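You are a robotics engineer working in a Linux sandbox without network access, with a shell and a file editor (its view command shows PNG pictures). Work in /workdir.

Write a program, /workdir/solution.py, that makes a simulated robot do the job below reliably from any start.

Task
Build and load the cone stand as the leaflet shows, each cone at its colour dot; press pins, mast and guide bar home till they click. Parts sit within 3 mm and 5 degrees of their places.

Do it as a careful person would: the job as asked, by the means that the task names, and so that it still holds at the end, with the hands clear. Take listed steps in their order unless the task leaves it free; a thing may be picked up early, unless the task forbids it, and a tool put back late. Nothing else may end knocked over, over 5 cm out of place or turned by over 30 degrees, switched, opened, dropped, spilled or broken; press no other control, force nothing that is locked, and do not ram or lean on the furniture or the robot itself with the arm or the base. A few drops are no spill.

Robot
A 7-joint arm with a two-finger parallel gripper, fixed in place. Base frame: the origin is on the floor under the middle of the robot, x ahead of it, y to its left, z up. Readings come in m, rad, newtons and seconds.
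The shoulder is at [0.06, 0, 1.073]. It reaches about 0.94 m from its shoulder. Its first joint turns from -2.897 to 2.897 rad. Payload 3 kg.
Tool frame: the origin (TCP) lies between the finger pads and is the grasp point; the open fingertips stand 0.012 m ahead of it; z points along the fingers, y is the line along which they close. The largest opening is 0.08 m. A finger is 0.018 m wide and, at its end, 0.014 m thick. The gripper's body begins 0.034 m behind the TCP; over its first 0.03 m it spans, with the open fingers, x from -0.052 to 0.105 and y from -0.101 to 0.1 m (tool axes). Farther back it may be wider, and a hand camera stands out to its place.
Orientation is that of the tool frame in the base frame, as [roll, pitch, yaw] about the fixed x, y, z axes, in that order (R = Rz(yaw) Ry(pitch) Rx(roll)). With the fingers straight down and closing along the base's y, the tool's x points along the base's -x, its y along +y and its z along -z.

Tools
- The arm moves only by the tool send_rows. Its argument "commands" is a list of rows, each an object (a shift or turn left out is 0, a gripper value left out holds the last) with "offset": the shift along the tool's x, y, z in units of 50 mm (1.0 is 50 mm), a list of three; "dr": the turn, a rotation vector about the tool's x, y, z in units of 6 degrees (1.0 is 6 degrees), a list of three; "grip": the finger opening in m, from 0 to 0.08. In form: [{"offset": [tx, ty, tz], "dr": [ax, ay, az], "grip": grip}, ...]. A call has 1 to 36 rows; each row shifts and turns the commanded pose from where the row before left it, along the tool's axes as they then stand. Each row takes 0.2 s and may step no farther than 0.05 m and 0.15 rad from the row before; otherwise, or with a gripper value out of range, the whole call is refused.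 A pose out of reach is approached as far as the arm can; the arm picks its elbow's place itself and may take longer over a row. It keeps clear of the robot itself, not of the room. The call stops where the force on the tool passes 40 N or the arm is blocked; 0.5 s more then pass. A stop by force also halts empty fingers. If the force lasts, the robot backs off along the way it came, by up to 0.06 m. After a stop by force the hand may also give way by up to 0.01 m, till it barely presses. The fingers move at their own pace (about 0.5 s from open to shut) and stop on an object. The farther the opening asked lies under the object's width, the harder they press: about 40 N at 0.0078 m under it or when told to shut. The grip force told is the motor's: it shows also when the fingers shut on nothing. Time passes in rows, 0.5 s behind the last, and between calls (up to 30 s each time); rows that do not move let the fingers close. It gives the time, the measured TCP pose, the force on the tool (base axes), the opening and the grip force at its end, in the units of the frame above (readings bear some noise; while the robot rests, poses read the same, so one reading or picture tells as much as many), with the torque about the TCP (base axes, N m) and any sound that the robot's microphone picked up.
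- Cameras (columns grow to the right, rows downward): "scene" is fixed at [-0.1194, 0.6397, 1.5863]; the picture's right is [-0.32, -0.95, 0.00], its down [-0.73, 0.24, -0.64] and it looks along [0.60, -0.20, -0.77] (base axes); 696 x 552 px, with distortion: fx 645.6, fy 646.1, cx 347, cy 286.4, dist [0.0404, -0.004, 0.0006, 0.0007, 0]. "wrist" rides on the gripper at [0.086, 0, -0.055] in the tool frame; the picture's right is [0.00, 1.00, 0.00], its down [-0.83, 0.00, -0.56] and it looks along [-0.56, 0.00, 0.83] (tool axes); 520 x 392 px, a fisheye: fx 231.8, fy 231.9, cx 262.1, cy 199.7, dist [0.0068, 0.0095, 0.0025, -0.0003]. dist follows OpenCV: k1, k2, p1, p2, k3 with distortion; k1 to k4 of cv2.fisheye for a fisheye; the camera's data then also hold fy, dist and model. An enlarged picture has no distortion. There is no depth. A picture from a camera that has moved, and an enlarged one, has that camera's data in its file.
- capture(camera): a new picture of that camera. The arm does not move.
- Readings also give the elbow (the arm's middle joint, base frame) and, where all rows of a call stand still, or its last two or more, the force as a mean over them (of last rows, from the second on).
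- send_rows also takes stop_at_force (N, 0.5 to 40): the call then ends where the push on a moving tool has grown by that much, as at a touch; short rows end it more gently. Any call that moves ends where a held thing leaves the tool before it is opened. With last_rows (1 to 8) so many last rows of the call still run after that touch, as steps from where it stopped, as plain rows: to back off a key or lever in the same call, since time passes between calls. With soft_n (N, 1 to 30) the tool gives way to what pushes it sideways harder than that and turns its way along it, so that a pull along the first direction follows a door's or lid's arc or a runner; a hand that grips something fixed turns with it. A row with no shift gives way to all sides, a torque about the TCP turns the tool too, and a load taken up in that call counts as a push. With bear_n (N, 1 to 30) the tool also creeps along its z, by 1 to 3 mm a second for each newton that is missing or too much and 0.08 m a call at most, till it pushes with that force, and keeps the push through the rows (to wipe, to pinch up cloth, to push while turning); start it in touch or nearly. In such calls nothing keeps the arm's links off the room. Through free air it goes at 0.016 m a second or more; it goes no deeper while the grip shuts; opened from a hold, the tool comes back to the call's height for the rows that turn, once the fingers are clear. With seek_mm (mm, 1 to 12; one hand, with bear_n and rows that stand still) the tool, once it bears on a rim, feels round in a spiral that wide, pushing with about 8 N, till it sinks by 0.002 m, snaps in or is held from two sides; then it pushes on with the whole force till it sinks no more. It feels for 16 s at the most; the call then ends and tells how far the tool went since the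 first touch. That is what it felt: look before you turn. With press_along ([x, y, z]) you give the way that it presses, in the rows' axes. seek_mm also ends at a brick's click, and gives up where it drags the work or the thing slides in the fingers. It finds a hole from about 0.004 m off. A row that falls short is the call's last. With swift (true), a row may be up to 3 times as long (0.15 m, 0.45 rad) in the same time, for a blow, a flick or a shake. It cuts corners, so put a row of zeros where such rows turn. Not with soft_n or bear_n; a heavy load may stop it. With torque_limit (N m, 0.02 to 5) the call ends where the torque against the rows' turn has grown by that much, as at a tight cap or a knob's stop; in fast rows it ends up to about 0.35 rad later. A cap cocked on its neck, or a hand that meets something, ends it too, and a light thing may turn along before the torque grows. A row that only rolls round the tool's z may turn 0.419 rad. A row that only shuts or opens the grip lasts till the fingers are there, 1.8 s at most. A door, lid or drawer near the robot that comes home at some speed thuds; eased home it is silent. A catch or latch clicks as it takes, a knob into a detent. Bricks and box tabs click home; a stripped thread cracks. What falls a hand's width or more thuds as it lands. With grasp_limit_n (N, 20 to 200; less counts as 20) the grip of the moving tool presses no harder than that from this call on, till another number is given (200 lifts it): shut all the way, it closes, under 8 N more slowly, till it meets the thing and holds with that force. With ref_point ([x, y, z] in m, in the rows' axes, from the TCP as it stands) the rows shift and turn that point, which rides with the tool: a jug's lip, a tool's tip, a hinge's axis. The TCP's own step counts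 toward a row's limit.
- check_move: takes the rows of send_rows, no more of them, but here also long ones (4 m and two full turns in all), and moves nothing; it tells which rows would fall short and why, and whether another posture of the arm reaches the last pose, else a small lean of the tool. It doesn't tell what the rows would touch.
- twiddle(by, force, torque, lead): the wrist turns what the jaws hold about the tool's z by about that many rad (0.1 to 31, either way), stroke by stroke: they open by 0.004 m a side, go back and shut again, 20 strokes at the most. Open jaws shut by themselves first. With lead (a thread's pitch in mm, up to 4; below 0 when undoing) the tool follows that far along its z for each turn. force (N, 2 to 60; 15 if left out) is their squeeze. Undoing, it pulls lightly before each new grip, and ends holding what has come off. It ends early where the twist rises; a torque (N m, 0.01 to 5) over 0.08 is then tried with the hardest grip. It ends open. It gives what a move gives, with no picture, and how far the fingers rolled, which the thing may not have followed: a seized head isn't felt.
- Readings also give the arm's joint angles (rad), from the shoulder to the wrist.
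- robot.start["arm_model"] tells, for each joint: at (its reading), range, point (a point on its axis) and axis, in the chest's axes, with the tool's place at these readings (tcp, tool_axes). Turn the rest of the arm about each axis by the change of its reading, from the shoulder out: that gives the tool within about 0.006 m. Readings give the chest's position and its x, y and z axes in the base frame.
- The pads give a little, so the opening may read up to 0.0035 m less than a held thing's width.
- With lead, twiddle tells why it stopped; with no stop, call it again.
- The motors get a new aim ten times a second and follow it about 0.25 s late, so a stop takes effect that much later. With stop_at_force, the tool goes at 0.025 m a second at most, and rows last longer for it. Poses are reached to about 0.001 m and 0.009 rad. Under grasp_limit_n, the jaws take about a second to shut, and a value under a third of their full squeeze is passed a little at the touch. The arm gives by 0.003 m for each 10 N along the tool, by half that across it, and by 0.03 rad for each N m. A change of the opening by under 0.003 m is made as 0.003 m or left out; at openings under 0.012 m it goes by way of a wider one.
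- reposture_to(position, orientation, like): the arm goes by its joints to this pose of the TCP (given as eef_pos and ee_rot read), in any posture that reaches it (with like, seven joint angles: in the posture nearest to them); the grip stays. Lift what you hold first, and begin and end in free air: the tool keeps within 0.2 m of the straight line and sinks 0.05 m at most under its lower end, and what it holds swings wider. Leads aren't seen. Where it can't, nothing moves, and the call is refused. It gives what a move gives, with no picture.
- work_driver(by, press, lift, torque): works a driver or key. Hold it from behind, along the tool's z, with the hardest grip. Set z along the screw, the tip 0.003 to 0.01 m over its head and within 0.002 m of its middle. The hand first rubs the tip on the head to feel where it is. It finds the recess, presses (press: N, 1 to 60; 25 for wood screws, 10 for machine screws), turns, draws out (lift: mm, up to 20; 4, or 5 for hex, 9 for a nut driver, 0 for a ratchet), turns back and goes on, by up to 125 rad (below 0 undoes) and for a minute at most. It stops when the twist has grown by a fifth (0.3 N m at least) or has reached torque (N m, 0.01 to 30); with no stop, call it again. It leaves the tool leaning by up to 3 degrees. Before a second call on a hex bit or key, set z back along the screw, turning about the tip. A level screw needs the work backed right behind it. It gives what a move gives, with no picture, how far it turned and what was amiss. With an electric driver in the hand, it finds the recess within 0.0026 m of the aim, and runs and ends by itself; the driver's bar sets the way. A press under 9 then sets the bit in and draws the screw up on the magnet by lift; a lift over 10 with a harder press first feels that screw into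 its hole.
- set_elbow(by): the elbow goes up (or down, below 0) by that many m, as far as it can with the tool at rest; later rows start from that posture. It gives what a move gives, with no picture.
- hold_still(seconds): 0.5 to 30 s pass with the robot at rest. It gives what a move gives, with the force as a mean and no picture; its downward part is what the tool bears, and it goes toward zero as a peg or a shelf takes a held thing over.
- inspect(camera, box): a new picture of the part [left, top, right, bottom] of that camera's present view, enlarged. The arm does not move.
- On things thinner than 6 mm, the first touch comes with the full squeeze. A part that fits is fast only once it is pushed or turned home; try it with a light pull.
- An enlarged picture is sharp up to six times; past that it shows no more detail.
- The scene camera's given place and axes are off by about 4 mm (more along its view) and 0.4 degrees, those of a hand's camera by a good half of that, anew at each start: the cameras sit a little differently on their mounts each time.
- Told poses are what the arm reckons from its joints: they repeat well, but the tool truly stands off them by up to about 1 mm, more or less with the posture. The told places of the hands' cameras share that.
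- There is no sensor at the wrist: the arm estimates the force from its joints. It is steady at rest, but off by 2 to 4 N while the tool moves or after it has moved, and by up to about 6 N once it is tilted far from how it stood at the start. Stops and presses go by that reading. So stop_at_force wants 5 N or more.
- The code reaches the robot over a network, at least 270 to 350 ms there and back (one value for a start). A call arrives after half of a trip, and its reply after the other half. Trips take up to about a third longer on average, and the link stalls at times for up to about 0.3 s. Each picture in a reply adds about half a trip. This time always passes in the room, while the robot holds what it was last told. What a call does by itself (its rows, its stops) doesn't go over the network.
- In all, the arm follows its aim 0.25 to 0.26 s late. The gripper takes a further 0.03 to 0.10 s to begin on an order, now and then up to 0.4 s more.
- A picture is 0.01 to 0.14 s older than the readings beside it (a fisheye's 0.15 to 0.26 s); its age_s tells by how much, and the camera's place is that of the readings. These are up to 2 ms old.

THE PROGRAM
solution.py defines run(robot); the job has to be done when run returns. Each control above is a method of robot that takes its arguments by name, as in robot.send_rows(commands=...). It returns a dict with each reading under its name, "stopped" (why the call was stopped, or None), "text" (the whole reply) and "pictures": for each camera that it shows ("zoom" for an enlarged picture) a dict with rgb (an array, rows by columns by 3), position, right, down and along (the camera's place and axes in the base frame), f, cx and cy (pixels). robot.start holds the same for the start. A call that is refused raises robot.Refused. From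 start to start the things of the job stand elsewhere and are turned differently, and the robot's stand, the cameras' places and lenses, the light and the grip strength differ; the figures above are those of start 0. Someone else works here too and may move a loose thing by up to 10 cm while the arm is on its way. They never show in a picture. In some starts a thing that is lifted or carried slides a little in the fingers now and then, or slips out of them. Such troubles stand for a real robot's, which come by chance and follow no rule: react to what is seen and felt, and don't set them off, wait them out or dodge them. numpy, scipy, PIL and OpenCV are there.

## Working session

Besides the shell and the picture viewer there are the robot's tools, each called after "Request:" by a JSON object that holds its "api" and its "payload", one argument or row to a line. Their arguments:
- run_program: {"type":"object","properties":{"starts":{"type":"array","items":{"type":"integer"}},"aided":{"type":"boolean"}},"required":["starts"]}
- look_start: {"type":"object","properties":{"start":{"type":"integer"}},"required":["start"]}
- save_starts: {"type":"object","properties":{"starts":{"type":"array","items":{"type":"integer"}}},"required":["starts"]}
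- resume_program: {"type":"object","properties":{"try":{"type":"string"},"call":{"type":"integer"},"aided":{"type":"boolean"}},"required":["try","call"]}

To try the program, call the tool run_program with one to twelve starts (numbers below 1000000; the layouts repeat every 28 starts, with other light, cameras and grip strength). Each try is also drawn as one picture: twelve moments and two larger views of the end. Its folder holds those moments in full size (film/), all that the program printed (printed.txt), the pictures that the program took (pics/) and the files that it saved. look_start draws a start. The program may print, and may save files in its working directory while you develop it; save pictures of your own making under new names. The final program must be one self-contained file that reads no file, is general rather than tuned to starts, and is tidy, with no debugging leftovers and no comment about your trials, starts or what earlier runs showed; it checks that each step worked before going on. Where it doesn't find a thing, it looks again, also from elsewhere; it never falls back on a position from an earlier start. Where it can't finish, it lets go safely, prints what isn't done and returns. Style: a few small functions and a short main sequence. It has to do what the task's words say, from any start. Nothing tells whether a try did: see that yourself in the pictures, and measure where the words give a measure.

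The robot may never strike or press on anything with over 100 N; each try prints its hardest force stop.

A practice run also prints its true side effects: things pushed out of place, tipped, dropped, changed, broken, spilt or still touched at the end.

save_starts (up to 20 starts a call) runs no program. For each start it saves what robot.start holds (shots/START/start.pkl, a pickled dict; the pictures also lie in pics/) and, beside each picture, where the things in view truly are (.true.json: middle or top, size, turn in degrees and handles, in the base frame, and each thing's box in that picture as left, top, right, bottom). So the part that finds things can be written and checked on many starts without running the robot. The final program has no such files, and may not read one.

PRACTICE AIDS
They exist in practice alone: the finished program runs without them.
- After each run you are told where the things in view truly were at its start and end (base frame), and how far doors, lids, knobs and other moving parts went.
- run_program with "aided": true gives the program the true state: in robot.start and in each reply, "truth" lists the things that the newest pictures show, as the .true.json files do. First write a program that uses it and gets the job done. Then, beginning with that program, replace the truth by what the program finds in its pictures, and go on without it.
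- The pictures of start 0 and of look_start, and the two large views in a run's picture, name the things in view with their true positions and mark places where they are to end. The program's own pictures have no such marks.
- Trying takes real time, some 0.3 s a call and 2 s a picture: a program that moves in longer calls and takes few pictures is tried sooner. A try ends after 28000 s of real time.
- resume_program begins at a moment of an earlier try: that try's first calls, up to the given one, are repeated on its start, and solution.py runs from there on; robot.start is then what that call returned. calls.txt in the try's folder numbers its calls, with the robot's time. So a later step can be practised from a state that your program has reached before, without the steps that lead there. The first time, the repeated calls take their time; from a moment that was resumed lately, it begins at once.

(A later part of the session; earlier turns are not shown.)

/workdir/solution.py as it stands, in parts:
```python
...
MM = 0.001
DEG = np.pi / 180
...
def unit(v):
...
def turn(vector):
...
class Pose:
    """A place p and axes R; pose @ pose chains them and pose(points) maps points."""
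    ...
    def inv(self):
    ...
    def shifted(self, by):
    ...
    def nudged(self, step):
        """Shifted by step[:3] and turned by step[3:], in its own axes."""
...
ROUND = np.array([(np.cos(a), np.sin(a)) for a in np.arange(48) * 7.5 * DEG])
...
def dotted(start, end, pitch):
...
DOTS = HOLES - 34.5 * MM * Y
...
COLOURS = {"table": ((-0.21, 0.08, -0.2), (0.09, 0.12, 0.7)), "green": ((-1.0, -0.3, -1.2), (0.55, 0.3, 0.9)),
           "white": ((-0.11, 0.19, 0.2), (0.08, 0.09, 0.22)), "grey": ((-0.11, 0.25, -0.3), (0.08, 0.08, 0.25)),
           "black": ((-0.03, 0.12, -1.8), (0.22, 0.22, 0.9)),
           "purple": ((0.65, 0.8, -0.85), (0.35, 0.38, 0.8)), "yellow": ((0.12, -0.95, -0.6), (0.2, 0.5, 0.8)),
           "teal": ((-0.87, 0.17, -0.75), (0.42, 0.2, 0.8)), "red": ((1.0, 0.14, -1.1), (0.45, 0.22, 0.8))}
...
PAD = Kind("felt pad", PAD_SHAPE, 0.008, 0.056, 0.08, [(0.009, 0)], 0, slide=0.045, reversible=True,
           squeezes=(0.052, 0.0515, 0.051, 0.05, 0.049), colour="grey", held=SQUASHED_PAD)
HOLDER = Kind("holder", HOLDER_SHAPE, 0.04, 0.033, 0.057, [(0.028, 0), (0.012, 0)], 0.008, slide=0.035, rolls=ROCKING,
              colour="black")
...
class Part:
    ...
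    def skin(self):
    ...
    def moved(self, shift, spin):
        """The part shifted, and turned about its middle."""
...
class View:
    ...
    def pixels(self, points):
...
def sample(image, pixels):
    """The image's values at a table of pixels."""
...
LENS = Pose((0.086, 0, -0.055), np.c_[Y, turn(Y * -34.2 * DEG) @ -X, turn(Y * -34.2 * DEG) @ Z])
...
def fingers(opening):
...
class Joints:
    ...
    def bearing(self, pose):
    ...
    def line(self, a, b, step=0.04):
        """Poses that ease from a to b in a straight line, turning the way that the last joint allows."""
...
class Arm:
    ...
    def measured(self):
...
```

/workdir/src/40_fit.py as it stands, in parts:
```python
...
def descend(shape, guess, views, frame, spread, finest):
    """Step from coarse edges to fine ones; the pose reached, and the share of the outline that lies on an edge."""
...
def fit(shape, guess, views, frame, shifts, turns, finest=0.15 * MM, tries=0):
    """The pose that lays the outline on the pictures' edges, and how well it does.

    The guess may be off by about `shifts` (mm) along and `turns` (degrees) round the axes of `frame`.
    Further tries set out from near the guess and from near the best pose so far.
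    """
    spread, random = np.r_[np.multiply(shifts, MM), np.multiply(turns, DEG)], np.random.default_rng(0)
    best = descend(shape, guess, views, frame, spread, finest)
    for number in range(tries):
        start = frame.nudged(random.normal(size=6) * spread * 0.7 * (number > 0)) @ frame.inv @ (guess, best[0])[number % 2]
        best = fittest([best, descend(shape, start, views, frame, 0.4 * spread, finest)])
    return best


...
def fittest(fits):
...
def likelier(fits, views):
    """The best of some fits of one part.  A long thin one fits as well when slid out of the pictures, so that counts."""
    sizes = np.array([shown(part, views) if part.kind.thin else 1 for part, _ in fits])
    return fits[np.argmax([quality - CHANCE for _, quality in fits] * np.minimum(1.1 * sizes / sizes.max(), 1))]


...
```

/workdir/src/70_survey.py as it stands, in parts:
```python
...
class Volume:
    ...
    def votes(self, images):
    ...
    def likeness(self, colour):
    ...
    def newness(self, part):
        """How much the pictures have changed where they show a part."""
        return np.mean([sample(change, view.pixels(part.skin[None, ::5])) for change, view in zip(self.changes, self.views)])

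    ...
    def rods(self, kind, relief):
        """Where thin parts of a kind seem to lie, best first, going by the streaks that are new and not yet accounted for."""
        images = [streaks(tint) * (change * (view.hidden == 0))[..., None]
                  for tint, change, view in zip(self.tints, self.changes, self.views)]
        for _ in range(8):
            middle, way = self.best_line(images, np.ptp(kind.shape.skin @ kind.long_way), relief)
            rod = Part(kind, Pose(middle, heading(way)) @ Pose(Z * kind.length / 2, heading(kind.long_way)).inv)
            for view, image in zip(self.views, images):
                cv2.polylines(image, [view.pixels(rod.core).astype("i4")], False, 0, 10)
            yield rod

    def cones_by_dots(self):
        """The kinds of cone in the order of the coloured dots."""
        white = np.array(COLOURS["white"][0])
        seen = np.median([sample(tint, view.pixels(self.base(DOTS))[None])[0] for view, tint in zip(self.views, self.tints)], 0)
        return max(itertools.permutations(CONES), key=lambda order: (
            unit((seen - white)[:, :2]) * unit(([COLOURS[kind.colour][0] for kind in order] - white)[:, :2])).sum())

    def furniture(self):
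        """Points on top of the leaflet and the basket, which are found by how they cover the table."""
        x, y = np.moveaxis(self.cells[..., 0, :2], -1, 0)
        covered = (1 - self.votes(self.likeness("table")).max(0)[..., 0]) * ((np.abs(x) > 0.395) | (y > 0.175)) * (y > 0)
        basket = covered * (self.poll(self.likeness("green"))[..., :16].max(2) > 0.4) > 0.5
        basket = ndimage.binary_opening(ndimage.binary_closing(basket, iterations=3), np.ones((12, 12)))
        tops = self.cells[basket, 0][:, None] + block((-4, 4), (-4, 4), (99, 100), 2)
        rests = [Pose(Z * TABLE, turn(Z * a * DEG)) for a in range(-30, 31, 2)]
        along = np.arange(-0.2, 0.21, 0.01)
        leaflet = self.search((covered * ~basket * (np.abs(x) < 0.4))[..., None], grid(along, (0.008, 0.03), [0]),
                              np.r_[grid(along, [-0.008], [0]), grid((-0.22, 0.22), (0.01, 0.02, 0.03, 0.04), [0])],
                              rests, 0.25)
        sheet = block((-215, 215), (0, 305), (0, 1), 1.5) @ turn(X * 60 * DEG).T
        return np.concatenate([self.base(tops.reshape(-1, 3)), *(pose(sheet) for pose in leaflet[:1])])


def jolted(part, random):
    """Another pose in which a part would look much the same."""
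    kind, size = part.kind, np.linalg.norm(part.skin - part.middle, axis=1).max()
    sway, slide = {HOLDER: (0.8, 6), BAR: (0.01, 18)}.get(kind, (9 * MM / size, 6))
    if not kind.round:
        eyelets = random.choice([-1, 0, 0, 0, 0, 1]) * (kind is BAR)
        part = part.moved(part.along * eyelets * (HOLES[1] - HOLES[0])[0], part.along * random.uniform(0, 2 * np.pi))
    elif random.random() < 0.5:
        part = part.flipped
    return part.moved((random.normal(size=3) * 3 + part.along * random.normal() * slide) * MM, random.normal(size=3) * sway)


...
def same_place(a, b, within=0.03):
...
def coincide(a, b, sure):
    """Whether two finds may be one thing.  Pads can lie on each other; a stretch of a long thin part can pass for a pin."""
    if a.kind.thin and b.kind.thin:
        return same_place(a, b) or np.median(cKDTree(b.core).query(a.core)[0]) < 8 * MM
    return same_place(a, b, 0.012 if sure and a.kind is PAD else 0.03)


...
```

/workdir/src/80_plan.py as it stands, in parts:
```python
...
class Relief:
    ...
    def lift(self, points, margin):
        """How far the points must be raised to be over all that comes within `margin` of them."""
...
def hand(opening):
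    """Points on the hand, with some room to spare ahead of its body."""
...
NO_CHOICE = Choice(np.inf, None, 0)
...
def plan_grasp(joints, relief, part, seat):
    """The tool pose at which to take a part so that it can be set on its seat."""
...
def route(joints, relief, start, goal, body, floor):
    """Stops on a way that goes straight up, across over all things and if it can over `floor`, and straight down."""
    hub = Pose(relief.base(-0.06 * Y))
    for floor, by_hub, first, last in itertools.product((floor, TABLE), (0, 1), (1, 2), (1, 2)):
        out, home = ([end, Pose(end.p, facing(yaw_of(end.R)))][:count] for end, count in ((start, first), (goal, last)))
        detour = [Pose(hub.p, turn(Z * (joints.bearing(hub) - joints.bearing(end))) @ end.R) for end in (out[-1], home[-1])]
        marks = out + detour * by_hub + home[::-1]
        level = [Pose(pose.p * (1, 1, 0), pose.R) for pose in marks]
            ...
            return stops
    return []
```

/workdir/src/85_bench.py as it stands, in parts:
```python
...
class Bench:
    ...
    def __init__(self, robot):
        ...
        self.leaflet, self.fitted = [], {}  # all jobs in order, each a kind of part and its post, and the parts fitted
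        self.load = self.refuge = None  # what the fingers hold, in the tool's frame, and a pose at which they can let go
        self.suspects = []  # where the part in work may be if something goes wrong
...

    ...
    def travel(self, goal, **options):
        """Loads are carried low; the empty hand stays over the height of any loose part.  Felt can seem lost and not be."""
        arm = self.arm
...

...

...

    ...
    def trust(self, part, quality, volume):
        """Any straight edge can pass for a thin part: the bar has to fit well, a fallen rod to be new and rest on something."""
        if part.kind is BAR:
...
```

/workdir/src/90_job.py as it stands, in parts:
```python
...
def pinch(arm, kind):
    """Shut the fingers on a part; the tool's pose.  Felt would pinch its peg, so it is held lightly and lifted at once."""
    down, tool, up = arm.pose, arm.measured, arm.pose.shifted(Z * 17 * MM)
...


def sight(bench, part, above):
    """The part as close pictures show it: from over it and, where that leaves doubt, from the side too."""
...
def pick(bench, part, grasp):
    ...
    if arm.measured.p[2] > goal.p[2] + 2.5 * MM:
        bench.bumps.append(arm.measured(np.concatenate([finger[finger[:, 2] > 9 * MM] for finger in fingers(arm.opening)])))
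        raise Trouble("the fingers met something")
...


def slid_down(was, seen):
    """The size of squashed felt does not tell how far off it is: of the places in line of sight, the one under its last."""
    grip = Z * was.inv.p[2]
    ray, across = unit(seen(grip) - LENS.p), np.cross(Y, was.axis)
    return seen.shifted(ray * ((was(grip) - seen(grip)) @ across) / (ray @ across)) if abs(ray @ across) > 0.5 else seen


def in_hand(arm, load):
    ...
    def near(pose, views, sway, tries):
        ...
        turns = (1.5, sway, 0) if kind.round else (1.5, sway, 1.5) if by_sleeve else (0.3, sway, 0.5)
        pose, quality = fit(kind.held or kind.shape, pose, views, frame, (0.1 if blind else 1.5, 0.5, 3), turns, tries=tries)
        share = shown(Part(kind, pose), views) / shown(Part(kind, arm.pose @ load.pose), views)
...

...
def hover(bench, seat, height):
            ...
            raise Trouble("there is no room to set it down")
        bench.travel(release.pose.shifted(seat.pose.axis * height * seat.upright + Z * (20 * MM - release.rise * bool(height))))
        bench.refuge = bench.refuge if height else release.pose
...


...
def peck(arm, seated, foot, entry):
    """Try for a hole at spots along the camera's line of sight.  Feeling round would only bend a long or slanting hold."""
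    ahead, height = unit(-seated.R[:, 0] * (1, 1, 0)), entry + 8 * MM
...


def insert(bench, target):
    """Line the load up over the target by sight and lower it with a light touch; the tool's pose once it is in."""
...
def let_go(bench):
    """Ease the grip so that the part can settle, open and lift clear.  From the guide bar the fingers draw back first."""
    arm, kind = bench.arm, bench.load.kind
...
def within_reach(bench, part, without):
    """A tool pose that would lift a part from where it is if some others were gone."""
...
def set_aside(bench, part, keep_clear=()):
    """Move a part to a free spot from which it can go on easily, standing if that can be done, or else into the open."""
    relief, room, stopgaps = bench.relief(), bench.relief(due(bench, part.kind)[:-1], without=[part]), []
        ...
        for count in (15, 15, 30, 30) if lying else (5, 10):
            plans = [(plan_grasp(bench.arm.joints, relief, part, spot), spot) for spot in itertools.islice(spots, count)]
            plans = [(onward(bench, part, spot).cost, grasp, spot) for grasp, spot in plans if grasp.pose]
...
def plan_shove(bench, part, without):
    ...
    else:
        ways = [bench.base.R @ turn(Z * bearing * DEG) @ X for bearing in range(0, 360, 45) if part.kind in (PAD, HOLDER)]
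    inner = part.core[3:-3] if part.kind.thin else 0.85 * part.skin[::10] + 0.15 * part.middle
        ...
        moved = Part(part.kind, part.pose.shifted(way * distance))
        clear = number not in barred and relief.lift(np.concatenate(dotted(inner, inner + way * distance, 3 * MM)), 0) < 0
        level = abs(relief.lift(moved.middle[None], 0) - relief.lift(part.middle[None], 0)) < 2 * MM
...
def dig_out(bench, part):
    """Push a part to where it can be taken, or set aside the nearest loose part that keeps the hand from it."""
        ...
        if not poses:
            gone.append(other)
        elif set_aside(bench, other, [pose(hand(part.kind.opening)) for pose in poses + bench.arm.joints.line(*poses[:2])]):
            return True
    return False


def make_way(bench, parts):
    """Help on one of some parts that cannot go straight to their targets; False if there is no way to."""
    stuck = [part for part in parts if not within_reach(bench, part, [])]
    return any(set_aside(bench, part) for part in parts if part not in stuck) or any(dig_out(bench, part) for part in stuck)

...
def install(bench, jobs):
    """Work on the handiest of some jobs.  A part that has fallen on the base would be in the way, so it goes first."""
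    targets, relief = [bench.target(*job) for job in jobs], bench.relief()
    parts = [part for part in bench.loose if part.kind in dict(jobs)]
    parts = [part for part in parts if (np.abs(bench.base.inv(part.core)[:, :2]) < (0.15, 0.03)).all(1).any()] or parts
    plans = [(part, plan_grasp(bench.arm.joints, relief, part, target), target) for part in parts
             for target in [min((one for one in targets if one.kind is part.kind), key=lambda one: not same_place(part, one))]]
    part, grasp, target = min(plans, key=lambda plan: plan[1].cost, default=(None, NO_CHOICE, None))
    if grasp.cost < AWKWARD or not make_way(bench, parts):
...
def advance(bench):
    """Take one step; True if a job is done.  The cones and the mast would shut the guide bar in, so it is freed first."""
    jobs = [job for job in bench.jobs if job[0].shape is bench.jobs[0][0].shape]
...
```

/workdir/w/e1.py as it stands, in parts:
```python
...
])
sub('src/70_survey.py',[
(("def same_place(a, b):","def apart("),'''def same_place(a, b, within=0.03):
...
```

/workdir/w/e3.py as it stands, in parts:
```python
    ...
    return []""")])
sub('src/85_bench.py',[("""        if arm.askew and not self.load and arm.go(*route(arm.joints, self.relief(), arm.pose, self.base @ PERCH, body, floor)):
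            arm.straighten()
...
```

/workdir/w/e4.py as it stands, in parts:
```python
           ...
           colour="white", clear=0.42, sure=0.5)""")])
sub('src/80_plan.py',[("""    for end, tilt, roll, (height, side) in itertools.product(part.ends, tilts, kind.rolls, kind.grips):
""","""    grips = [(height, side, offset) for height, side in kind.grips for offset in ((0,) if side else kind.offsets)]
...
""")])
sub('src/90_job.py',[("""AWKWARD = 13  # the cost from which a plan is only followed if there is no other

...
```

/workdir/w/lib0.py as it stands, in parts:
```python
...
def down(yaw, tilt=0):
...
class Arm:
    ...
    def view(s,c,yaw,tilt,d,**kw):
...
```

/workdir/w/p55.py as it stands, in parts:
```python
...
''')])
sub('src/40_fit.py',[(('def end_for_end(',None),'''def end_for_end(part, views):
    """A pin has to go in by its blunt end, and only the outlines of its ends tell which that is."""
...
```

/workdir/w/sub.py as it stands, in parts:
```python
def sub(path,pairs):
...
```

```bash
cd /workdir && python3 - <<'E'
import sys; sys.path.insert(0,'w')
from sub import sub
sub('src/40_fit.py',[('''        start = frame.nudged(random.normal(size=6) * spread * 0.7 * (number > 0)) @ frame.inv @ (guess, best[0])[number % 2]
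        best = fittest([best, descend(shape, start, views, frame, 0.4 * spread, finest)])''',
'''        jolt = frame.nudged(random.normal(size=6) * spread * 0.7 * (number > 0)) @ frame.inv
        best = fittest([best, descend(shape, jolt @ (guess, best[0])[number % 2], views, frame, 0.4 * spread, finest)])'''),
('A long thin one fits as well when slid out of the pictures, so that counts.','A long thin one fits as well when slid out of sight, so that counts.')])
sub('src/70_survey.py',[('''        return np.mean([sample(change, view.pixels(part.skin[None, ::5])) for change, view in zip(self.changes, self.views)])''',
'''        points = part.skin[None, ::5]
        return np.mean([sample(change, view.pixels(points)) for change, view in zip(self.changes, self.views)])'''),
('going by the streaks that are new and not yet accounted for.','going by the new streaks not yet accounted for.'),
('''        white = np.array(COLOURS["white"][0])
        seen = np.median([sample(tint, view.pixels(self.base(DOTS))[None])[0] for view, tint in zip(self.views, self.tints)], 0)''',
'''        white, dots = np.array(COLOURS["white"][0]), self.base(DOTS)[None]
        seen = np.median([sample(tint, view.pixels(dots))[0] for view, tint in zip(self.views, self.tints)], 0)'''),
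('''        covered = (1 - self.votes(self.likeness("table")).max(0)[..., 0]) * ((np.abs(x) > 0.395) | (y > 0.175)) * (y > 0)''',
'''        off_board = ((np.abs(x) > 0.395) | (y > 0.175)) * (y > 0)
        covered = (1 - self.votes(self.likeness("table")).max(0)[..., 0]) * off_board'''),
('''    return part.moved((random.normal(size=3) * 3 + part.along * random.normal() * slide) * MM, random.normal(size=3) * sway)''',
'''    shift = (random.normal(size=3) * 3 + part.along * random.normal() * slide) * MM
    return part.moved(shift, random.normal(size=3) * sway)'''),
('Pads can lie on each other; a stretch of a long thin part can pass for a pin.','Pads can lie on each other; a stretch of a rod can pass for a pin.')])
sub('src/80_plan.py',[('''        detour = [Pose(hub.p, turn(Z * (joints.bearing(hub) - joints.bearing(end))) @ end.R) for end in (out[-1], home[-1])]''',
'''        detour = [Pose(hub.p, turn(Z * (joints.bearing(hub) - joints.bearing(end))) @ end.R)
                  for end in (out[-1], home[-1])]''')])
sub('src/85_bench.py',[('''        self.load = self.refuge = None  # what the fingers hold, in the tool's frame, and a pose at which they can let go''',
'''        self.load = None  # what the fingers hold, in the tool's frame
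        self.refuge = None  # a pose at which they can let go of it'''),
('''"""Loads are carried low; the empty hand stays over the height of any loose part.  Felt can seem lost and not be."""''','''"""Loads are carried low; the empty hand stays higher than any loose part.  Felt can seem lost and not be."""'''),
('Any straight edge can pass for a thin part: the bar has to fit well, a fallen rod to be new and rest on something.','Any straight edge can pass for a thin part: the bar has to fit well, a fallen rod to be new and at rest.')])
sub('src/90_job.py',[('''Shut the fingers on a part; the tool's pose.  Felt would pinch its peg, so it is held lightly and lifted at once.''','''Shut the fingers on a part; the tool's pose.  Felt would pinch its peg, so it is held lightly and lifted.'''),
('''        bench.bumps.append(arm.measured(np.concatenate([finger[finger[:, 2] > 9 * MM] for finger in fingers(arm.opening)])))''',
'''        tips = np.concatenate([finger[finger[:, 2] > 9 * MM] for finger in fingers(arm.opening)])
        bench.bumps.append(arm.measured(tips))'''),
('''    """The size of squashed felt does not tell how far off it is: of the places in line of sight, the one under its last."""
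    grip = Z * was.inv.p[2]
    ray, across = unit(seen(grip) - LENS.p), np.cross(Y, was.axis)
    return seen.shifted(ray * ((was(grip) - seen(grip)) @ across) / (ray @ across)) if abs(ray @ across) > 0.5 else seen
''','''    """The size of squashed felt does not tell how far off it is, so it is taken to have slid straight down."""
    grip = Z * was.inv.p[2]
    ray, across = unit(seen(grip) - LENS.p), np.cross(Y, was.axis)
    if abs(ray @ across) < 0.5:
        return seen
    return seen.shifted(ray * ((was(grip) - seen(grip)) @ across) / (ray @ across))
'''),
('''        pose, quality = fit(kind.held or kind.shape, pose, views, frame, (0.1 if blind else 1.5, 0.5, 3), turns, tries=tries)''',
'''        shifts = (0.1 if blind else 1.5, 0.5, 3)
        pose, quality = fit(kind.held or kind.shape, pose, views, frame, shifts, turns, tries=tries)'''),
('''        bench.travel(release.pose.shifted(seat.pose.axis * height * seat.upright + Z * (20 * MM - release.rise * bool(height))))''',
'''        over = seat.pose.axis * height * seat.upright + Z * (20 * MM - release.rise * bool(height))
        bench.travel(release.pose.shifted(over))'''),
('''Try for a hole at spots along the camera's line of sight.  Feeling round would only bend a long or slanting hold.''','''Try for a hole along the camera's line of sight.  Feeling round would only bend a long or slanting hold.'''),
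('''Ease the grip so that the part can settle, open and lift clear.  From the guide bar the fingers draw back first.''','''Ease the grip so that the part can settle, open and lift clear.  From the guide bar, draw back first.'''),
('''Move a part to a free spot from which it can go on easily, standing if that can be done, or else into the open.''','''Move a part to a free spot from which it can go on easily, standing if possible, or else into the open.'''),
('''            plans = [(plan_grasp(bench.arm.joints, relief, part, spot), spot) for spot in itertools.islice(spots, count)]''',
'''            some = itertools.islice(spots, count)
            plans = [(plan_grasp(bench.arm.joints, relief, part, spot), spot) for spot in some]'''),
('''        ways = [bench.base.R @ turn(Z * bearing * DEG) @ X for bearing in range(0, 360, 45) if part.kind in (PAD, HOLDER)]''',
'''        ways = [bench.base.R @ (*way, 0) for way in ROUND[::6] if part.kind in (PAD, HOLDER)]'''),
('''        clear = number not in barred and relief.lift(np.concatenate(dotted(inner, inner + way * distance, 3 * MM)), 0) < 0''',
'''        swept = np.concatenate(dotted(inner, inner + way * distance, 3 * MM))
        clear = number not in barred and relief.lift(swept, 0) < 0'''),
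('''            gone.append(other)
        elif set_aside(bench, other, [pose(hand(part.kind.opening)) for pose in poses + bench.arm.joints.line(*poses[:2])]):
''','''            gone.append(other)
            continue
        swept = [pose(hand(part.kind.opening)) for pose in poses + bench.arm.joints.line(*poses[:2])]
        if set_aside(bench, other, swept):
'''),
('''    stuck = [part for part in parts if not within_reach(bench, part, [])]
    return any(set_aside(bench, part) for part in parts if part not in stuck) or any(dig_out(bench, part) for part in stuck)''',
'''    free = [part for part in parts if within_reach(bench, part, [])]
    stuck = [part for part in parts if part not in free]
    return any(set_aside(bench, part) for part in free) or any(dig_out(bench, part) for part in stuck)'''),
('''    targets, relief = [bench.target(*job) for job in jobs], bench.relief()
    parts = [part for part in bench.loose if part.kind in dict(jobs)]''',
'''    def plan(part):
        target = min((one for one in targets if one.kind is part.kind), key=lambda one: not same_place(part, one))
        return part, plan_grasp(bench.arm.joints, relief, part, target), target

    targets, relief = [bench.target(*job) for job in jobs], bench.relief()
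    parts = [part for part in bench.loose if part.kind in dict(jobs)]'''),
('''    plans = [(part, plan_grasp(bench.arm.joints, relief, part, target), target) for part in parts
             for target in [min((one for one in targets if one.kind is part.kind), key=lambda one: not same_place(part, one))]]
    part, grasp, target = min(plans, key=lambda plan: plan[1].cost, default=(None, NO_CHOICE, None))''',
'''    part, grasp, target = min(map(plan, parts), key=lambda one: one[1].cost, default=(None, NO_CHOICE, None))'''),
('''Take one step; True if a job is done.  The cones and the mast would shut the guide bar in, so it is freed first.''','''Take one step; True if a job is done.  Cones and mast would shut the guide bar in, so it is freed first.''')])
E
python3 w/final.py; awk 'length>120 {print FNR": "length": "$0}' solution.py; python3 -m pyflakes solution.py 2>&1 | head; python3 -c "
import ast;ast.parse(open('solution.py').read())"; grep -nE 'note\(|keep\(|tell\(|truth|traceback|q0' solution.py; cat w/t33.py; time python3 w/t33.py 24 | tail -5
```

```text
python3.13: No module named pyflakes
# offline: stock and the whole plan, with moves that always work
exec(open('w/dev.py').read())
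import os
start=pickle.load(open('shots/0/start.pkl','rb')); LOG=[]
def fake(bench,part,grasp,seat):
    J=bench.arm.joints; rel=bench.relief(); g=grasp.pose
    if not route(J,rel,bench.arm.pose,g,hand(.08),0.1): raise Trouble('no way to grasp')
    end=min(part.ends,key=lambda e:np.linalg.norm(e.pose(Z*part.kind.grips[0][0])-g.p))
    load=squared(Part(part.kind,g.inv@end.pose)); bench.loose.remove(part); rel=bench.relief()
    r=plan_release(J,rel,load,seat)
    if r.pose is None: raise Trouble('no room after squaring')
    if not route(J,rel,g,r.pose,np.r_[hand(part.kind.width),load.skin],TABLE): raise Trouble('no way to release')
    bench.arm.pose=r.pose
    d=lambda c:f'yaw{yaw_of((bench.base.inv@c.pose).R)/DEG:.0f} tilt{angle(c.pose.axis,-Z)/DEG:.0f} up{c.rise*1e3:.0f}'
    if grasp.cost>1.5 or not any(same_place(seat,bench.target(part.kind,i)) for i in range(5)): LOG.append(f'{tell(part)}->{tell(seat)} c{grasp.cost:.1f} {d(grasp)} | {d(r)}')
    bench.loose.append(Part(seat.kind,seat.pose)); bench.arm.clicked=np.linalg.norm(load.pose.inv.p[:2])<6*MM
fit_part=move_part=fake
def push(bench,part,start,end):
    shift=end.p-start.p
    LOG.append(f'push {tell(part)} by {np.round(bench.base.inv.R@shift*1e3)} yaw{yaw_of((bench.base.inv@start).R)/DEG:.0f} tilt{angle(start.axis,-Z)/DEG:.0f}')
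    part.pose=part.pose.shifted(shift)
def _search(s): raise Trouble('search')
Bench.search=_search; Bench.travel=lambda s,g:None
note=lambda *a:None
def stocked(n):
    class R: pass
    r=R(); r.start=start; b=Bench(r); f=f'w/stock{n}.pkl'
    if not os.path.exists(f):
        V,base,mount,err,S=survey(n); vs=[V[f'fish{i}'] for i in range(6)]; BASE[0]=b.base=base
        b.measure=lambda g:vs; globals()['base_guesses']=lambda arm:[base]
        b.take_stock()
        pickle.dump(((base.p,base.R),b.furniture,[(p.kind.name,p.pose.p,p.pose.R) for p in b.loose],[(k.name,i) for k,i in b.jobs]),open(f,'wb'))
    base,b.furniture,loose,jobs=pickle.load(open(f,'rb')); BASE[0]=b.base=Pose(*base)
    b.loose=[Part(KINDS[k],Pose(p,R)) for k,p,R in loose]; b.leaflet=[(KINDS[k],i) for k,i in jobs]; b.posts=[b.base@Pose(p) for p in (*HOLES,SOCKET)]
    return b
def finish(b,until=0):
    try:
        while len(b.jobs)>until:
            for _ in range(20):
                if advance(b): break
            else: return 'LOOP'
        return 'ok'
    except Trouble as t: return f'FAIL {b.jobs[0][0].name} {t}'
if __name__=='__main__' and sys.argv[0].endswith('t33.py'):
  for n in map(int,sys.argv[1:]):
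    t0=time.time(); b=stocked(n); LOG.clear(); print(n,len(b.loose),[tell(p) for p in b.loose if not p.upright],finish(b),'%.0fs'%(time.time()-t0),*['\n    '+l for l in LOG],flush=True)
24 18 ['hold(432,-145,-16|98^-14)'] ok 13s 
    hold(432,-145,-16|98^-14)->hold(117,-0,28|0^0) c4.9 yaw-14 tilt53 up2 | yaw165 tilt45 up0 
    guid(40,172,-1|0^7)->guid(270,-60,-1|0^135) c16.6 yaw-173 tilt10 up3 | yaw135 tilt0 up0 
    red(-352,44,33|0^33)->red(117,-0,63|0^0) c1.9 yaw130 tilt20 up0 | yaw135 tilt20 up0
real	0m13.656s
user	0m19.028s
sys	0m0.439s
```

```bash
cd /workdir && cp -r src old/src_065 && cp solution.py old/solution_065.py
```

```text
(no output)
```

Request:
{"api": "run_program", "payload": {
  "starts": [1032,1008,1009,1010,1011,1012,1013,1014]
}}

```text
start 1032: the program ran to its end; ended at 742 s after 359 calls; force stops 0; side effects: none; picture: runs/065_start1032/film.png
truly, at the start (base frame, m): felt pad middle [0.668, 0.484, 0.76], turned -45.0 degrees; cone holder middle [0.561, 0.344, 0.769], turned 114.0 degrees; overlock cone middle [0.206, 0.733, 0.804], turned 148.0 degrees; felt pad middle [0.733, 0.419, 0.76], turned -45.0 degrees; cone holder middle [0.471, 0.389, 0.769], turned 47.0 degrees; overlock cone middle [0.306, 0.76, 0.804], turned 55.0 degrees; felt pad middle [0.605, 0.421, 0.76], turned -45.0 degrees; cone holder middle [0.384, 0.446, 0.769], turned -14.0 degrees; overlock cone middle [0.151, 0.639, 0.804], turned -174.0 degrees; felt pad middle [0.67, 0.356, 0.76], turned -45.0 degrees; cone holder middle [0.613, 0.152, 0.755], turned -143.0 degrees; overlock cone middle [0.194, 0.84, 0.804], turned -118.0 degrees; spool pin middle [0.244, 0.583, 0.791], turned -45.0 degrees; spool pin middle [0.279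, 0.548, 0.791], turned -45.0 degrees; spool pin middle [0.315, 0.513, 0.791], turned -45.0 degrees; spool pin middle [0.35, 0.477, 0.791], turned -45.0 degrees
truly, at the end (base frame, m): felt pad middle [0.494, 0.477, 0.775], turned -134.0 degrees; overlock cone middle [0.329, 0.644, 0.834], turned 154.0 degrees; felt pad middle [0.438, 0.532, 0.775], turned 73.0 degrees; overlock cone middle [0.383, 0.589, 0.834], turned 82.0 degrees; felt pad middle [0.383, 0.588, 0.775], turned -15.0 degrees; overlock cone middle [0.438, 0.533, 0.834], turned 164.0 degrees; felt pad middle [0.328, 0.643, 0.775], turned 25.0 degrees; cone holder middle [0.493, 0.477, 0.799], turned -14.0 degrees; overlock cone middle [0.493, 0.478, 0.834], turned -102.0 degrees; guide mast middle [0.452, 0.601, 0.86], turned -45.0 degrees; thread guide bar middle [0.452, 0.601, 0.967], turned 136.0 degrees; cone stand base middle [0.422, 0.571, 0.765], turned -45.0 degrees; cone stand kit board middle [0.421, 0.569, 0.757], turned -45.0 degrees
The stand is built and loaded.

start 1008: the program ran to its end; ended at 1093 s after 554 calls; force stops 0; side effects: none; picture: runs/065_start1008/film.png
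truly, at the start (base frame, m): felt pad middle [0.739, 0.414, 0.76], turned -45.0 degrees; cone holder middle [0.623, 0.316, 0.769], turned -141.0 degrees; overlock cone middle [0.234, 0.712, 0.804], turned -45.0 degrees; felt pad middle [0.804, 0.349, 0.76], turned -45.0 degrees; cone holder middle [0.537, 0.318, 0.769], turned 0.0 degrees; overlock cone middle [0.366, 0.667, 0.804], turned -132.0 degrees; felt pad middle [0.675, 0.35, 0.76], turned -45.0 degrees; cone holder middle [0.634, 0.25, 0.769], turned -162.0 degrees; overlock cone middle [0.236, 0.584, 0.804], turned 112.0 degrees; felt pad middle [0.74, 0.285, 0.76], turned -45.0 degrees; cone holder middle [0.46, 0.341, 0.769], turned -146.0 degrees; overlock cone middle [0.301, 0.774, 0.804], turned -45.0 degrees; spool pin middle [0.315, 0.513, 0.791], turned -45.0 degrees; spool pin middle [0.35, 0.477, 0.791], turned -45.0 degrees; spool pin middle [0.385, 0.442, 0.791], turned -45.0 degrees; spool pin middle [0.421, 0.407, 0.791], turned -45.0 degrees
truly, at the end (base frame, m): felt pad middle [0.564, 0.406, 0.775], turned -48.0 degrees; overlock cone middle [0.4, 0.571, 0.834], turned -59.0 degrees; felt pad middle [0.509, 0.461, 0.775], turned 139.0 degrees; overlock cone middle [0.453, 0.517, 0.834], turned -106.0 degrees; felt pad middle [0.454, 0.516, 0.775], turned -6.0 degrees; overlock cone middle [0.51, 0.462, 0.834], turned 91.0 degrees; felt pad middle [0.399, 0.571, 0.775], turned 19.0 degrees; overlock cone middle [0.565, 0.406, 0.834], turned -117.0 degrees; guide mast middle [0.523, 0.53, 0.86], turned -45.0 degrees; thread guide bar middle [0.523, 0.53, 0.967], turned -45.0 degrees; cone stand base middle [0.493, 0.5, 0.765], turned -45.0 degrees; cone stand kit board middle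 [0.492, 0.499, 0.757], turned -45.0 degrees
The stand is built and loaded.

start 1009: the program ran to its end; ended at 714 s after 358 calls; force stops 0; side effects: none; picture: runs/065_start1009/film.png
truly, at the start (base frame, m): felt pad middle [0.739, 0.414, 0.76], turned -45.0 degrees; cone holder middle [0.453, 0.374, 0.769], turned -165.0 degrees; overlock cone middle [0.215, 0.735, 0.804], turned -110.0 degrees; felt pad middle [0.804, 0.349, 0.76], turned -45.0 degrees; cone holder middle [0.511, 0.332, 0.769], turned -148.0 degrees; overlock cone middle [0.366, 0.73, 0.804], turned 131.0 degrees; felt pad middle [0.675, 0.35, 0.76], turned -45.0 degrees; cone holder middle [0.632, 0.277, 0.769], turned 80.0 degrees; overlock cone middle [0.318, 0.663, 0.804], turned -136.0 degrees; felt pad middle [0.74, 0.285, 0.76], turned -45.0 degrees; cone holder middle [0.654, 0.155, 0.769], turned 75.0 degrees; overlock cone middle [0.344, 0.853, 0.804], turned -123.0 degrees; spool pin middle [0.315, 0.513, 0.791], turned -45.0 degrees; spool pin middle [0.35, 0.477, 0.791], turned -45.0 degrees; spool pin middle [0.385, 0.442, 0.791], turned -45.0 degrees; spool pin middle [0.421, 0.407, 0.791], turned -45.0 degrees
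truly, at the end (base frame, m): felt pad middle [0.564, 0.406, 0.775], turned 175.0 degrees; overlock cone middle [0.4, 0.572, 0.834], turned -140.0 degrees; felt pad middle [0.51, 0.462, 0.775], turned 9.0 degrees; overlock cone middle [0.454, 0.517, 0.834], turned 154.0 degrees; felt pad middle [0.454, 0.517, 0.775], turned 1.0 degrees; overlock cone middle [0.51, 0.462, 0.834], turned -167.0 degrees; felt pad middle [0.398, 0.572, 0.775], turned 14.0 degrees; overlock cone middle [0.564, 0.406, 0.834], turned -61.0 degrees; guide mast middle [0.523, 0.53, 0.86], turned -44.0 degrees; thread guide bar middle [0.523, 0.53, 0.967], turned -44.0 degrees; cone stand base middle [0.493, 0.5, 0.765], turned -45.0 degrees; cone stand kit board middle [0.492, 0.499, 0.757], turned -45.0 degrees
The stand is built and loaded.

start 1010: the program ran to its end; ended at 618 s after 329 calls; force stops 0; side effects: none; picture: runs/065_start1010/film.png
truly, at the start (base frame, m): felt pad middle [0.633, 0.378, 0.76], turned -45.0 degrees; cone holder middle [0.509, 0.173, 0.769], turned 164.0 degrees; overlock cone middle [0.107, 0.688, 0.804], turned 47.0 degrees; felt pad middle [0.698, 0.313, 0.76], turned -45.0 degrees; cone holder middle [0.489, 0.25, 0.769], turned -46.0 degrees; overlock cone middle [0.25, 0.694, 0.804], turned -168.0 degrees; felt pad middle [0.569, 0.315, 0.76], turned -45.0 degrees; cone holder middle [0.557, 0.228, 0.769], turned -167.0 degrees; overlock cone middle [0.071, 0.581, 0.804], turned -53.0 degrees; felt pad middle [0.634, 0.25, 0.76], turned -45.0 degrees; cone holder middle [0.316, 0.278, 0.764], turned 122.0 degrees; overlock cone middle [0.177, 0.762, 0.804], turned 49.0 degrees; spool pin middle [0.209, 0.477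, 0.791], turned -45.0 degrees; spool pin middle [0.244, 0.442, 0.791], turned -45.0 degrees; spool pin middle [0.279, 0.407, 0.791], turned -45.0 degrees; spool pin middle [0.315, 0.371, 0.791], turned -45.0 degrees
truly, at the end (base frame, m): felt pad middle [0.458, 0.371, 0.775], turned -8.0 degrees; overlock cone middle [0.294, 0.536, 0.834], turned 58.0 degrees; felt pad middle [0.404, 0.425, 0.775], turned 21.0 degrees; cone holder middle [0.404, 0.425, 0.799], turned -12.0 degrees; overlock cone middle [0.349, 0.48, 0.834], turned 171.0 degrees; felt pad middle [0.348, 0.482, 0.775], turned -3.0 degrees; overlock cone middle [0.403, 0.425, 0.834], turned -48.0 degrees; felt pad middle [0.293, 0.536, 0.775], turned 8.0 degrees; overlock cone middle [0.458, 0.37, 0.834], turned -25.0 degrees; guide mast middle [0.417, 0.494, 0.86], turned 135.0 degrees; thread guide bar middle [0.417, 0.494, 0.967], turned -45.0 degrees; cone stand base middle [0.387, 0.465, 0.765], turned -45.0 degrees; cone stand kit board middle [0.385, 0.463, 0.757], turned -45.0 degrees
The stand is built and loaded.

start 1011: the program ran to its end; ended at 671 s after 347 calls; force stops 0; side effects: none; picture: runs/065_start1011/film.png
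truly, at the start (base frame, m): felt pad middle [0.703, 0.378, 0.76], turned -45.0 degrees; cone holder middle [0.486, 0.276, 0.769], turned 11.0 degrees; overlock cone middle [0.129, 0.667, 0.804], turned 50.0 degrees; felt pad middle [0.769, 0.313, 0.76], turned -45.0 degrees; cone holder middle [0.584, 0.222, 0.769], turned -120.0 degrees; overlock cone middle [0.302, 0.646, 0.804], turned -48.0 degrees; felt pad middle [0.64, 0.315, 0.76], turned -45.0 degrees; cone holder middle [0.559, 0.295, 0.769], turned 137.0 degrees; overlock cone middle [0.2, 0.535, 0.804], turned 152.0 degrees; felt pad middle [0.705, 0.25, 0.76], turned -45.0 degrees; cone holder middle [0.535, 0.14, 0.765], turned -56.0 degrees; overlock cone middle [0.258, 0.786, 0.804], turned 133.0 degrees; spool pin middle [0.279, 0.477, 0.791], turned -45.0 degrees; spool pin middle [0.315, 0.442, 0.791], turned -45.0 degrees; spool pin middle [0.35, 0.407, 0.791], turned -45.0 degrees; spool pin middle [0.385, 0.371, 0.791], turned -45.0 degrees
truly, at the end (base frame, m): felt pad middle [0.528, 0.371, 0.775], turned -168.0 degrees; overlock cone middle [0.364, 0.537, 0.834], turned 45.0 degrees; felt pad middle [0.474, 0.426, 0.775], turned 23.0 degrees; overlock cone middle [0.419, 0.482, 0.834], turned -25.0 degrees; felt pad middle [0.418, 0.481, 0.775], turned -4.0 degrees; overlock cone middle [0.474, 0.426, 0.834], turned 115.0 degrees; felt pad middle [0.364, 0.537, 0.775], turned 17.0 degrees; overlock cone middle [0.529, 0.371, 0.834], turned 50.0 degrees; guide mast middle [0.487, 0.494, 0.86], turned 135.0 degrees; thread guide bar middle [0.487, 0.494, 0.967], turned -45.0 degrees; cone stand base middle [0.458, 0.465, 0.765], turned -45.0 degrees; cone stand kit board middle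 [0.456, 0.463, 0.757], turned -45.0 degrees
The stand is built and loaded.

start 1012: the program ran to its end; ended at 640 s after 344 calls; force stops 0; side effects: none; picture: runs/065_start1012/film.png
truly, at the start (base frame, m): felt pad middle [0.597, 0.414, 0.76], turned -45.0 degrees; cone holder middle [0.314, 0.365, 0.769], turned 27.0 degrees; overlock cone middle [0.119, 0.735, 0.804], turned 66.0 degrees; felt pad middle [0.662, 0.349, 0.76], turned -45.0 degrees; cone holder middle [0.403, 0.304, 0.769], turned -45.0 degrees; overlock cone middle [0.226, 0.707, 0.804], turned -45.0 degrees; felt pad middle [0.534, 0.35, 0.76], turned -45.0 degrees; cone holder middle [0.512, 0.239, 0.769], turned 116.0 degrees; overlock cone middle [0.159, 0.6, 0.804], turned -140.0 degrees; felt pad middle [0.599, 0.285, 0.76], turned -45.0 degrees; cone holder middle [0.51, 0.124, 0.769], turned -92.0 degrees; overlock cone middle [0.25, 0.813, 0.804], turned 26.0 degrees; spool pin middle [0.173, 0.513, 0.791], turned -45.0 degrees; spool pin middle [0.209, 0.477, 0.791], turned -45.0 degrees; spool pin middle [0.244, 0.442, 0.791], turned -45.0 degrees; spool pin middle [0.279, 0.407, 0.791], turned -45.0 degrees
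truly, at the end (base frame, m): felt pad middle [0.423, 0.407, 0.775], turned -106.0 degrees; cone holder middle [0.368, 0.461, 0.799], turned 42.0 degrees; overlock cone middle [0.257, 0.571, 0.834], turned 65.0 degrees; felt pad middle [0.368, 0.461, 0.775], turned 20.0 degrees; overlock cone middle [0.313, 0.516, 0.834], turned -59.0 degrees; felt pad middle [0.313, 0.516, 0.775], turned -9.0 degrees; overlock cone middle [0.368, 0.462, 0.834], turned -90.0 degrees; felt pad middle [0.257, 0.571, 0.775], turned 48.0 degrees; overlock cone middle [0.423, 0.406, 0.834], turned 39.0 degrees; guide mast middle [0.381, 0.53, 0.86], turned 135.0 degrees; thread guide bar middle [0.381, 0.53, 0.967], turned -45.0 degrees; cone stand base middle [0.352, 0.5, 0.765], turned -45.0 degrees; cone stand kit board middle [0.35, 0.499, 0.757], turned -45.0 degrees
The stand is built and loaded.

start 1013: the program ran to its end; ended at 782 s after 396 calls; force stops 0; side effects: none; picture: runs/065_start1013/film.png
truly, at the start (base frame, m): felt pad middle [0.703, 0.449, 0.76], turned -45.0 degrees; cone holder middle [0.486, 0.353, 0.769], turned 55.0 degrees; overlock cone middle [0.15, 0.636, 0.804], turned 92.0 degrees; felt pad middle [0.769, 0.384, 0.76], turned -45.0 degrees; cone holder middle [0.682, 0.526, 0.769], turned -67.0 degrees; overlock cone middle [0.332, 0.743, 0.804], turned -45.0 degrees; felt pad middle [0.64, 0.385, 0.76], turned -45.0 degrees; cone holder middle [0.565, 0.312, 0.769], turned -171.0 degrees; overlock cone middle [0.257, 0.684, 0.804], turned -46.0 degrees; felt pad middle [0.705, 0.32, 0.76], turned -45.0 degrees; cone holder middle [0.415, 0.404, 0.769], turned 82.0 degrees; overlock cone middle [0.225, 0.766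, 0.804], turned -52.0 degrees; spool pin middle [0.279, 0.548, 0.791], turned -45.0 degrees; spool pin middle [0.315, 0.513, 0.791], turned -45.0 degrees; spool pin middle [0.35, 0.477, 0.791], turned -45.0 degrees; spool pin middle [0.385, 0.442, 0.791], turned -45.0 degrees
truly, at the end (base frame, m): felt pad middle [0.529, 0.442, 0.775], turned -10.0 degrees; overlock cone middle [0.364, 0.608, 0.834], turned 75.0 degrees; felt pad middle [0.473, 0.497, 0.775], turned -57.0 degrees; overlock cone middle [0.419, 0.553, 0.834], turned -1.0 degrees; felt pad middle [0.418, 0.552, 0.775], turned 2.0 degrees; overlock cone middle [0.475, 0.497, 0.834], turned -85.0 degrees; felt pad middle [0.364, 0.608, 0.775], turned 10.0 degrees; overlock cone middle [0.528, 0.442, 0.834], turned -123.0 degrees; guide mast middle [0.487, 0.565, 0.86], turned 135.0 degrees; thread guide bar middle [0.487, 0.565, 0.967], turned -45.0 degrees; cone stand base middle [0.458, 0.536, 0.765], turned -45.0 degrees; cone stand kit board middle [0.456, 0.534, 0.757], turned -45.0 degrees
The stand is built and loaded.

start 1014: the program ran to its end; ended at 689 s after 343 calls; force stops 0; side effects: none; picture: runs/065_start1014/film.png
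truly, at the start (base frame, m): felt pad middle [0.633, 0.378, 0.76], turned -45.0 degrees; cone holder middle [0.39, 0.32, 0.769], turned 26.0 degrees; overlock cone middle [0.058, 0.676, 0.804], turned -55.0 degrees; felt pad middle [0.698, 0.313, 0.76], turned -45.0 degrees; cone holder middle [0.543, 0.253, 0.769], turned 58.0 degrees; overlock cone middle [0.211, 0.625, 0.804], turned -49.0 degrees; felt pad middle [0.569, 0.315, 0.76], turned -45.0 degrees; cone holder middle [0.426, 0.269, 0.769], turned 156.0 degrees; overlock cone middle [0.153, 0.534, 0.804], turned 54.0 degrees; felt pad middle [0.634, 0.25, 0.76], turned -45.0 degrees; cone holder middle [0.549, 0.088, 0.769], turned 56.0 degrees; overlock cone middle [0.223, 0.795, 0.804], turned -35.0 degrees; spool pin middle [0.209, 0.477, 0.791], turned -45.0 degrees; spool pin middle [0.244, 0.442, 0.791], turned -45.0 degrees; spool pin middle [0.279, 0.407, 0.791], turned -45.0 degrees; spool pin middle [0.315, 0.371, 0.791], turned -45.0 degrees
truly, at the end (base frame, m): felt pad middle [0.458, 0.37, 0.775], turned -151.0 degrees; cone holder middle [0.459, 0.37, 0.799], turned 31.0 degrees; overlock cone middle [0.294, 0.535, 0.834], turned -30.0 degrees; felt pad middle [0.403, 0.425, 0.775], turned 22.0 degrees; overlock cone middle [0.348, 0.481, 0.834], turned -68.0 degrees; felt pad middle [0.348, 0.48, 0.775], turned -8.0 degrees; overlock cone middle [0.403, 0.426, 0.834], turned 64.0 degrees; felt pad middle [0.293, 0.536, 0.775], turned 11.0 degrees; overlock cone middle [0.458, 0.371, 0.834], turned -45.0 degrees; guide mast middle [0.417, 0.494, 0.86], turned 135.0 degrees; thread guide bar middle [0.417, 0.494, 0.967], turned -45.0 degrees; cone stand base middle [0.387, 0.465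, 0.765], turned -45.0 degrees; cone stand kit board middle [0.385, 0.463, 0.757], turned -45.0 degrees
The stand is built and loaded.
```

```bash
cd /workdir && cmp solution.py old/solution_065.py && cat w/verify.py && python3 w/verify.py 065 && ls runs/065_start1008 && head -c 600 runs/065_start1008/printed.txt
```

```text
# verify.py PREFIX: per start, the dots (start of the run) beside the last cone check and the end view
import sys,glob,re,cv2,numpy as np
rows=[]
for d in sorted(glob.glob(f'runs/{sys.argv[1]}_start*'),key=lambda d:int(d.split('start')[1])):
    z=sorted(glob.glob(d+'/pics/*zoom*.png'))
    a=cv2.imread(z[2])[::-1,::-1]; a=cv2.resize(a,(380,int(a.shape[0]*380/a.shape[1])))
    pad=np.zeros((170,380,3),'u1'); a=a[max(len(a)//2-85,0):]; pad[:min(170,len(a))]=a[:170]
    f=cv2.imread(d+'/film.png')[700:980,700:1220]
    f=cv2.resize(f[::-1,::-1],(316,170))
    im=np.hstack([pad,f]); cv2.putText(im,d.split('_')[1],(4,164),0,0.6,(0,255,255),2); rows.append(im)
if len(rows)%2: rows.append(rows[0]*0)
cv2.imwrite('w/a.png',np.vstack([np.hstack(rows[i:i+2]) for i in range(0,len(rows),2)]))
calls.txt
film
film.png
pics
printed.txt
solution.py
The stand is built and loaded.
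```

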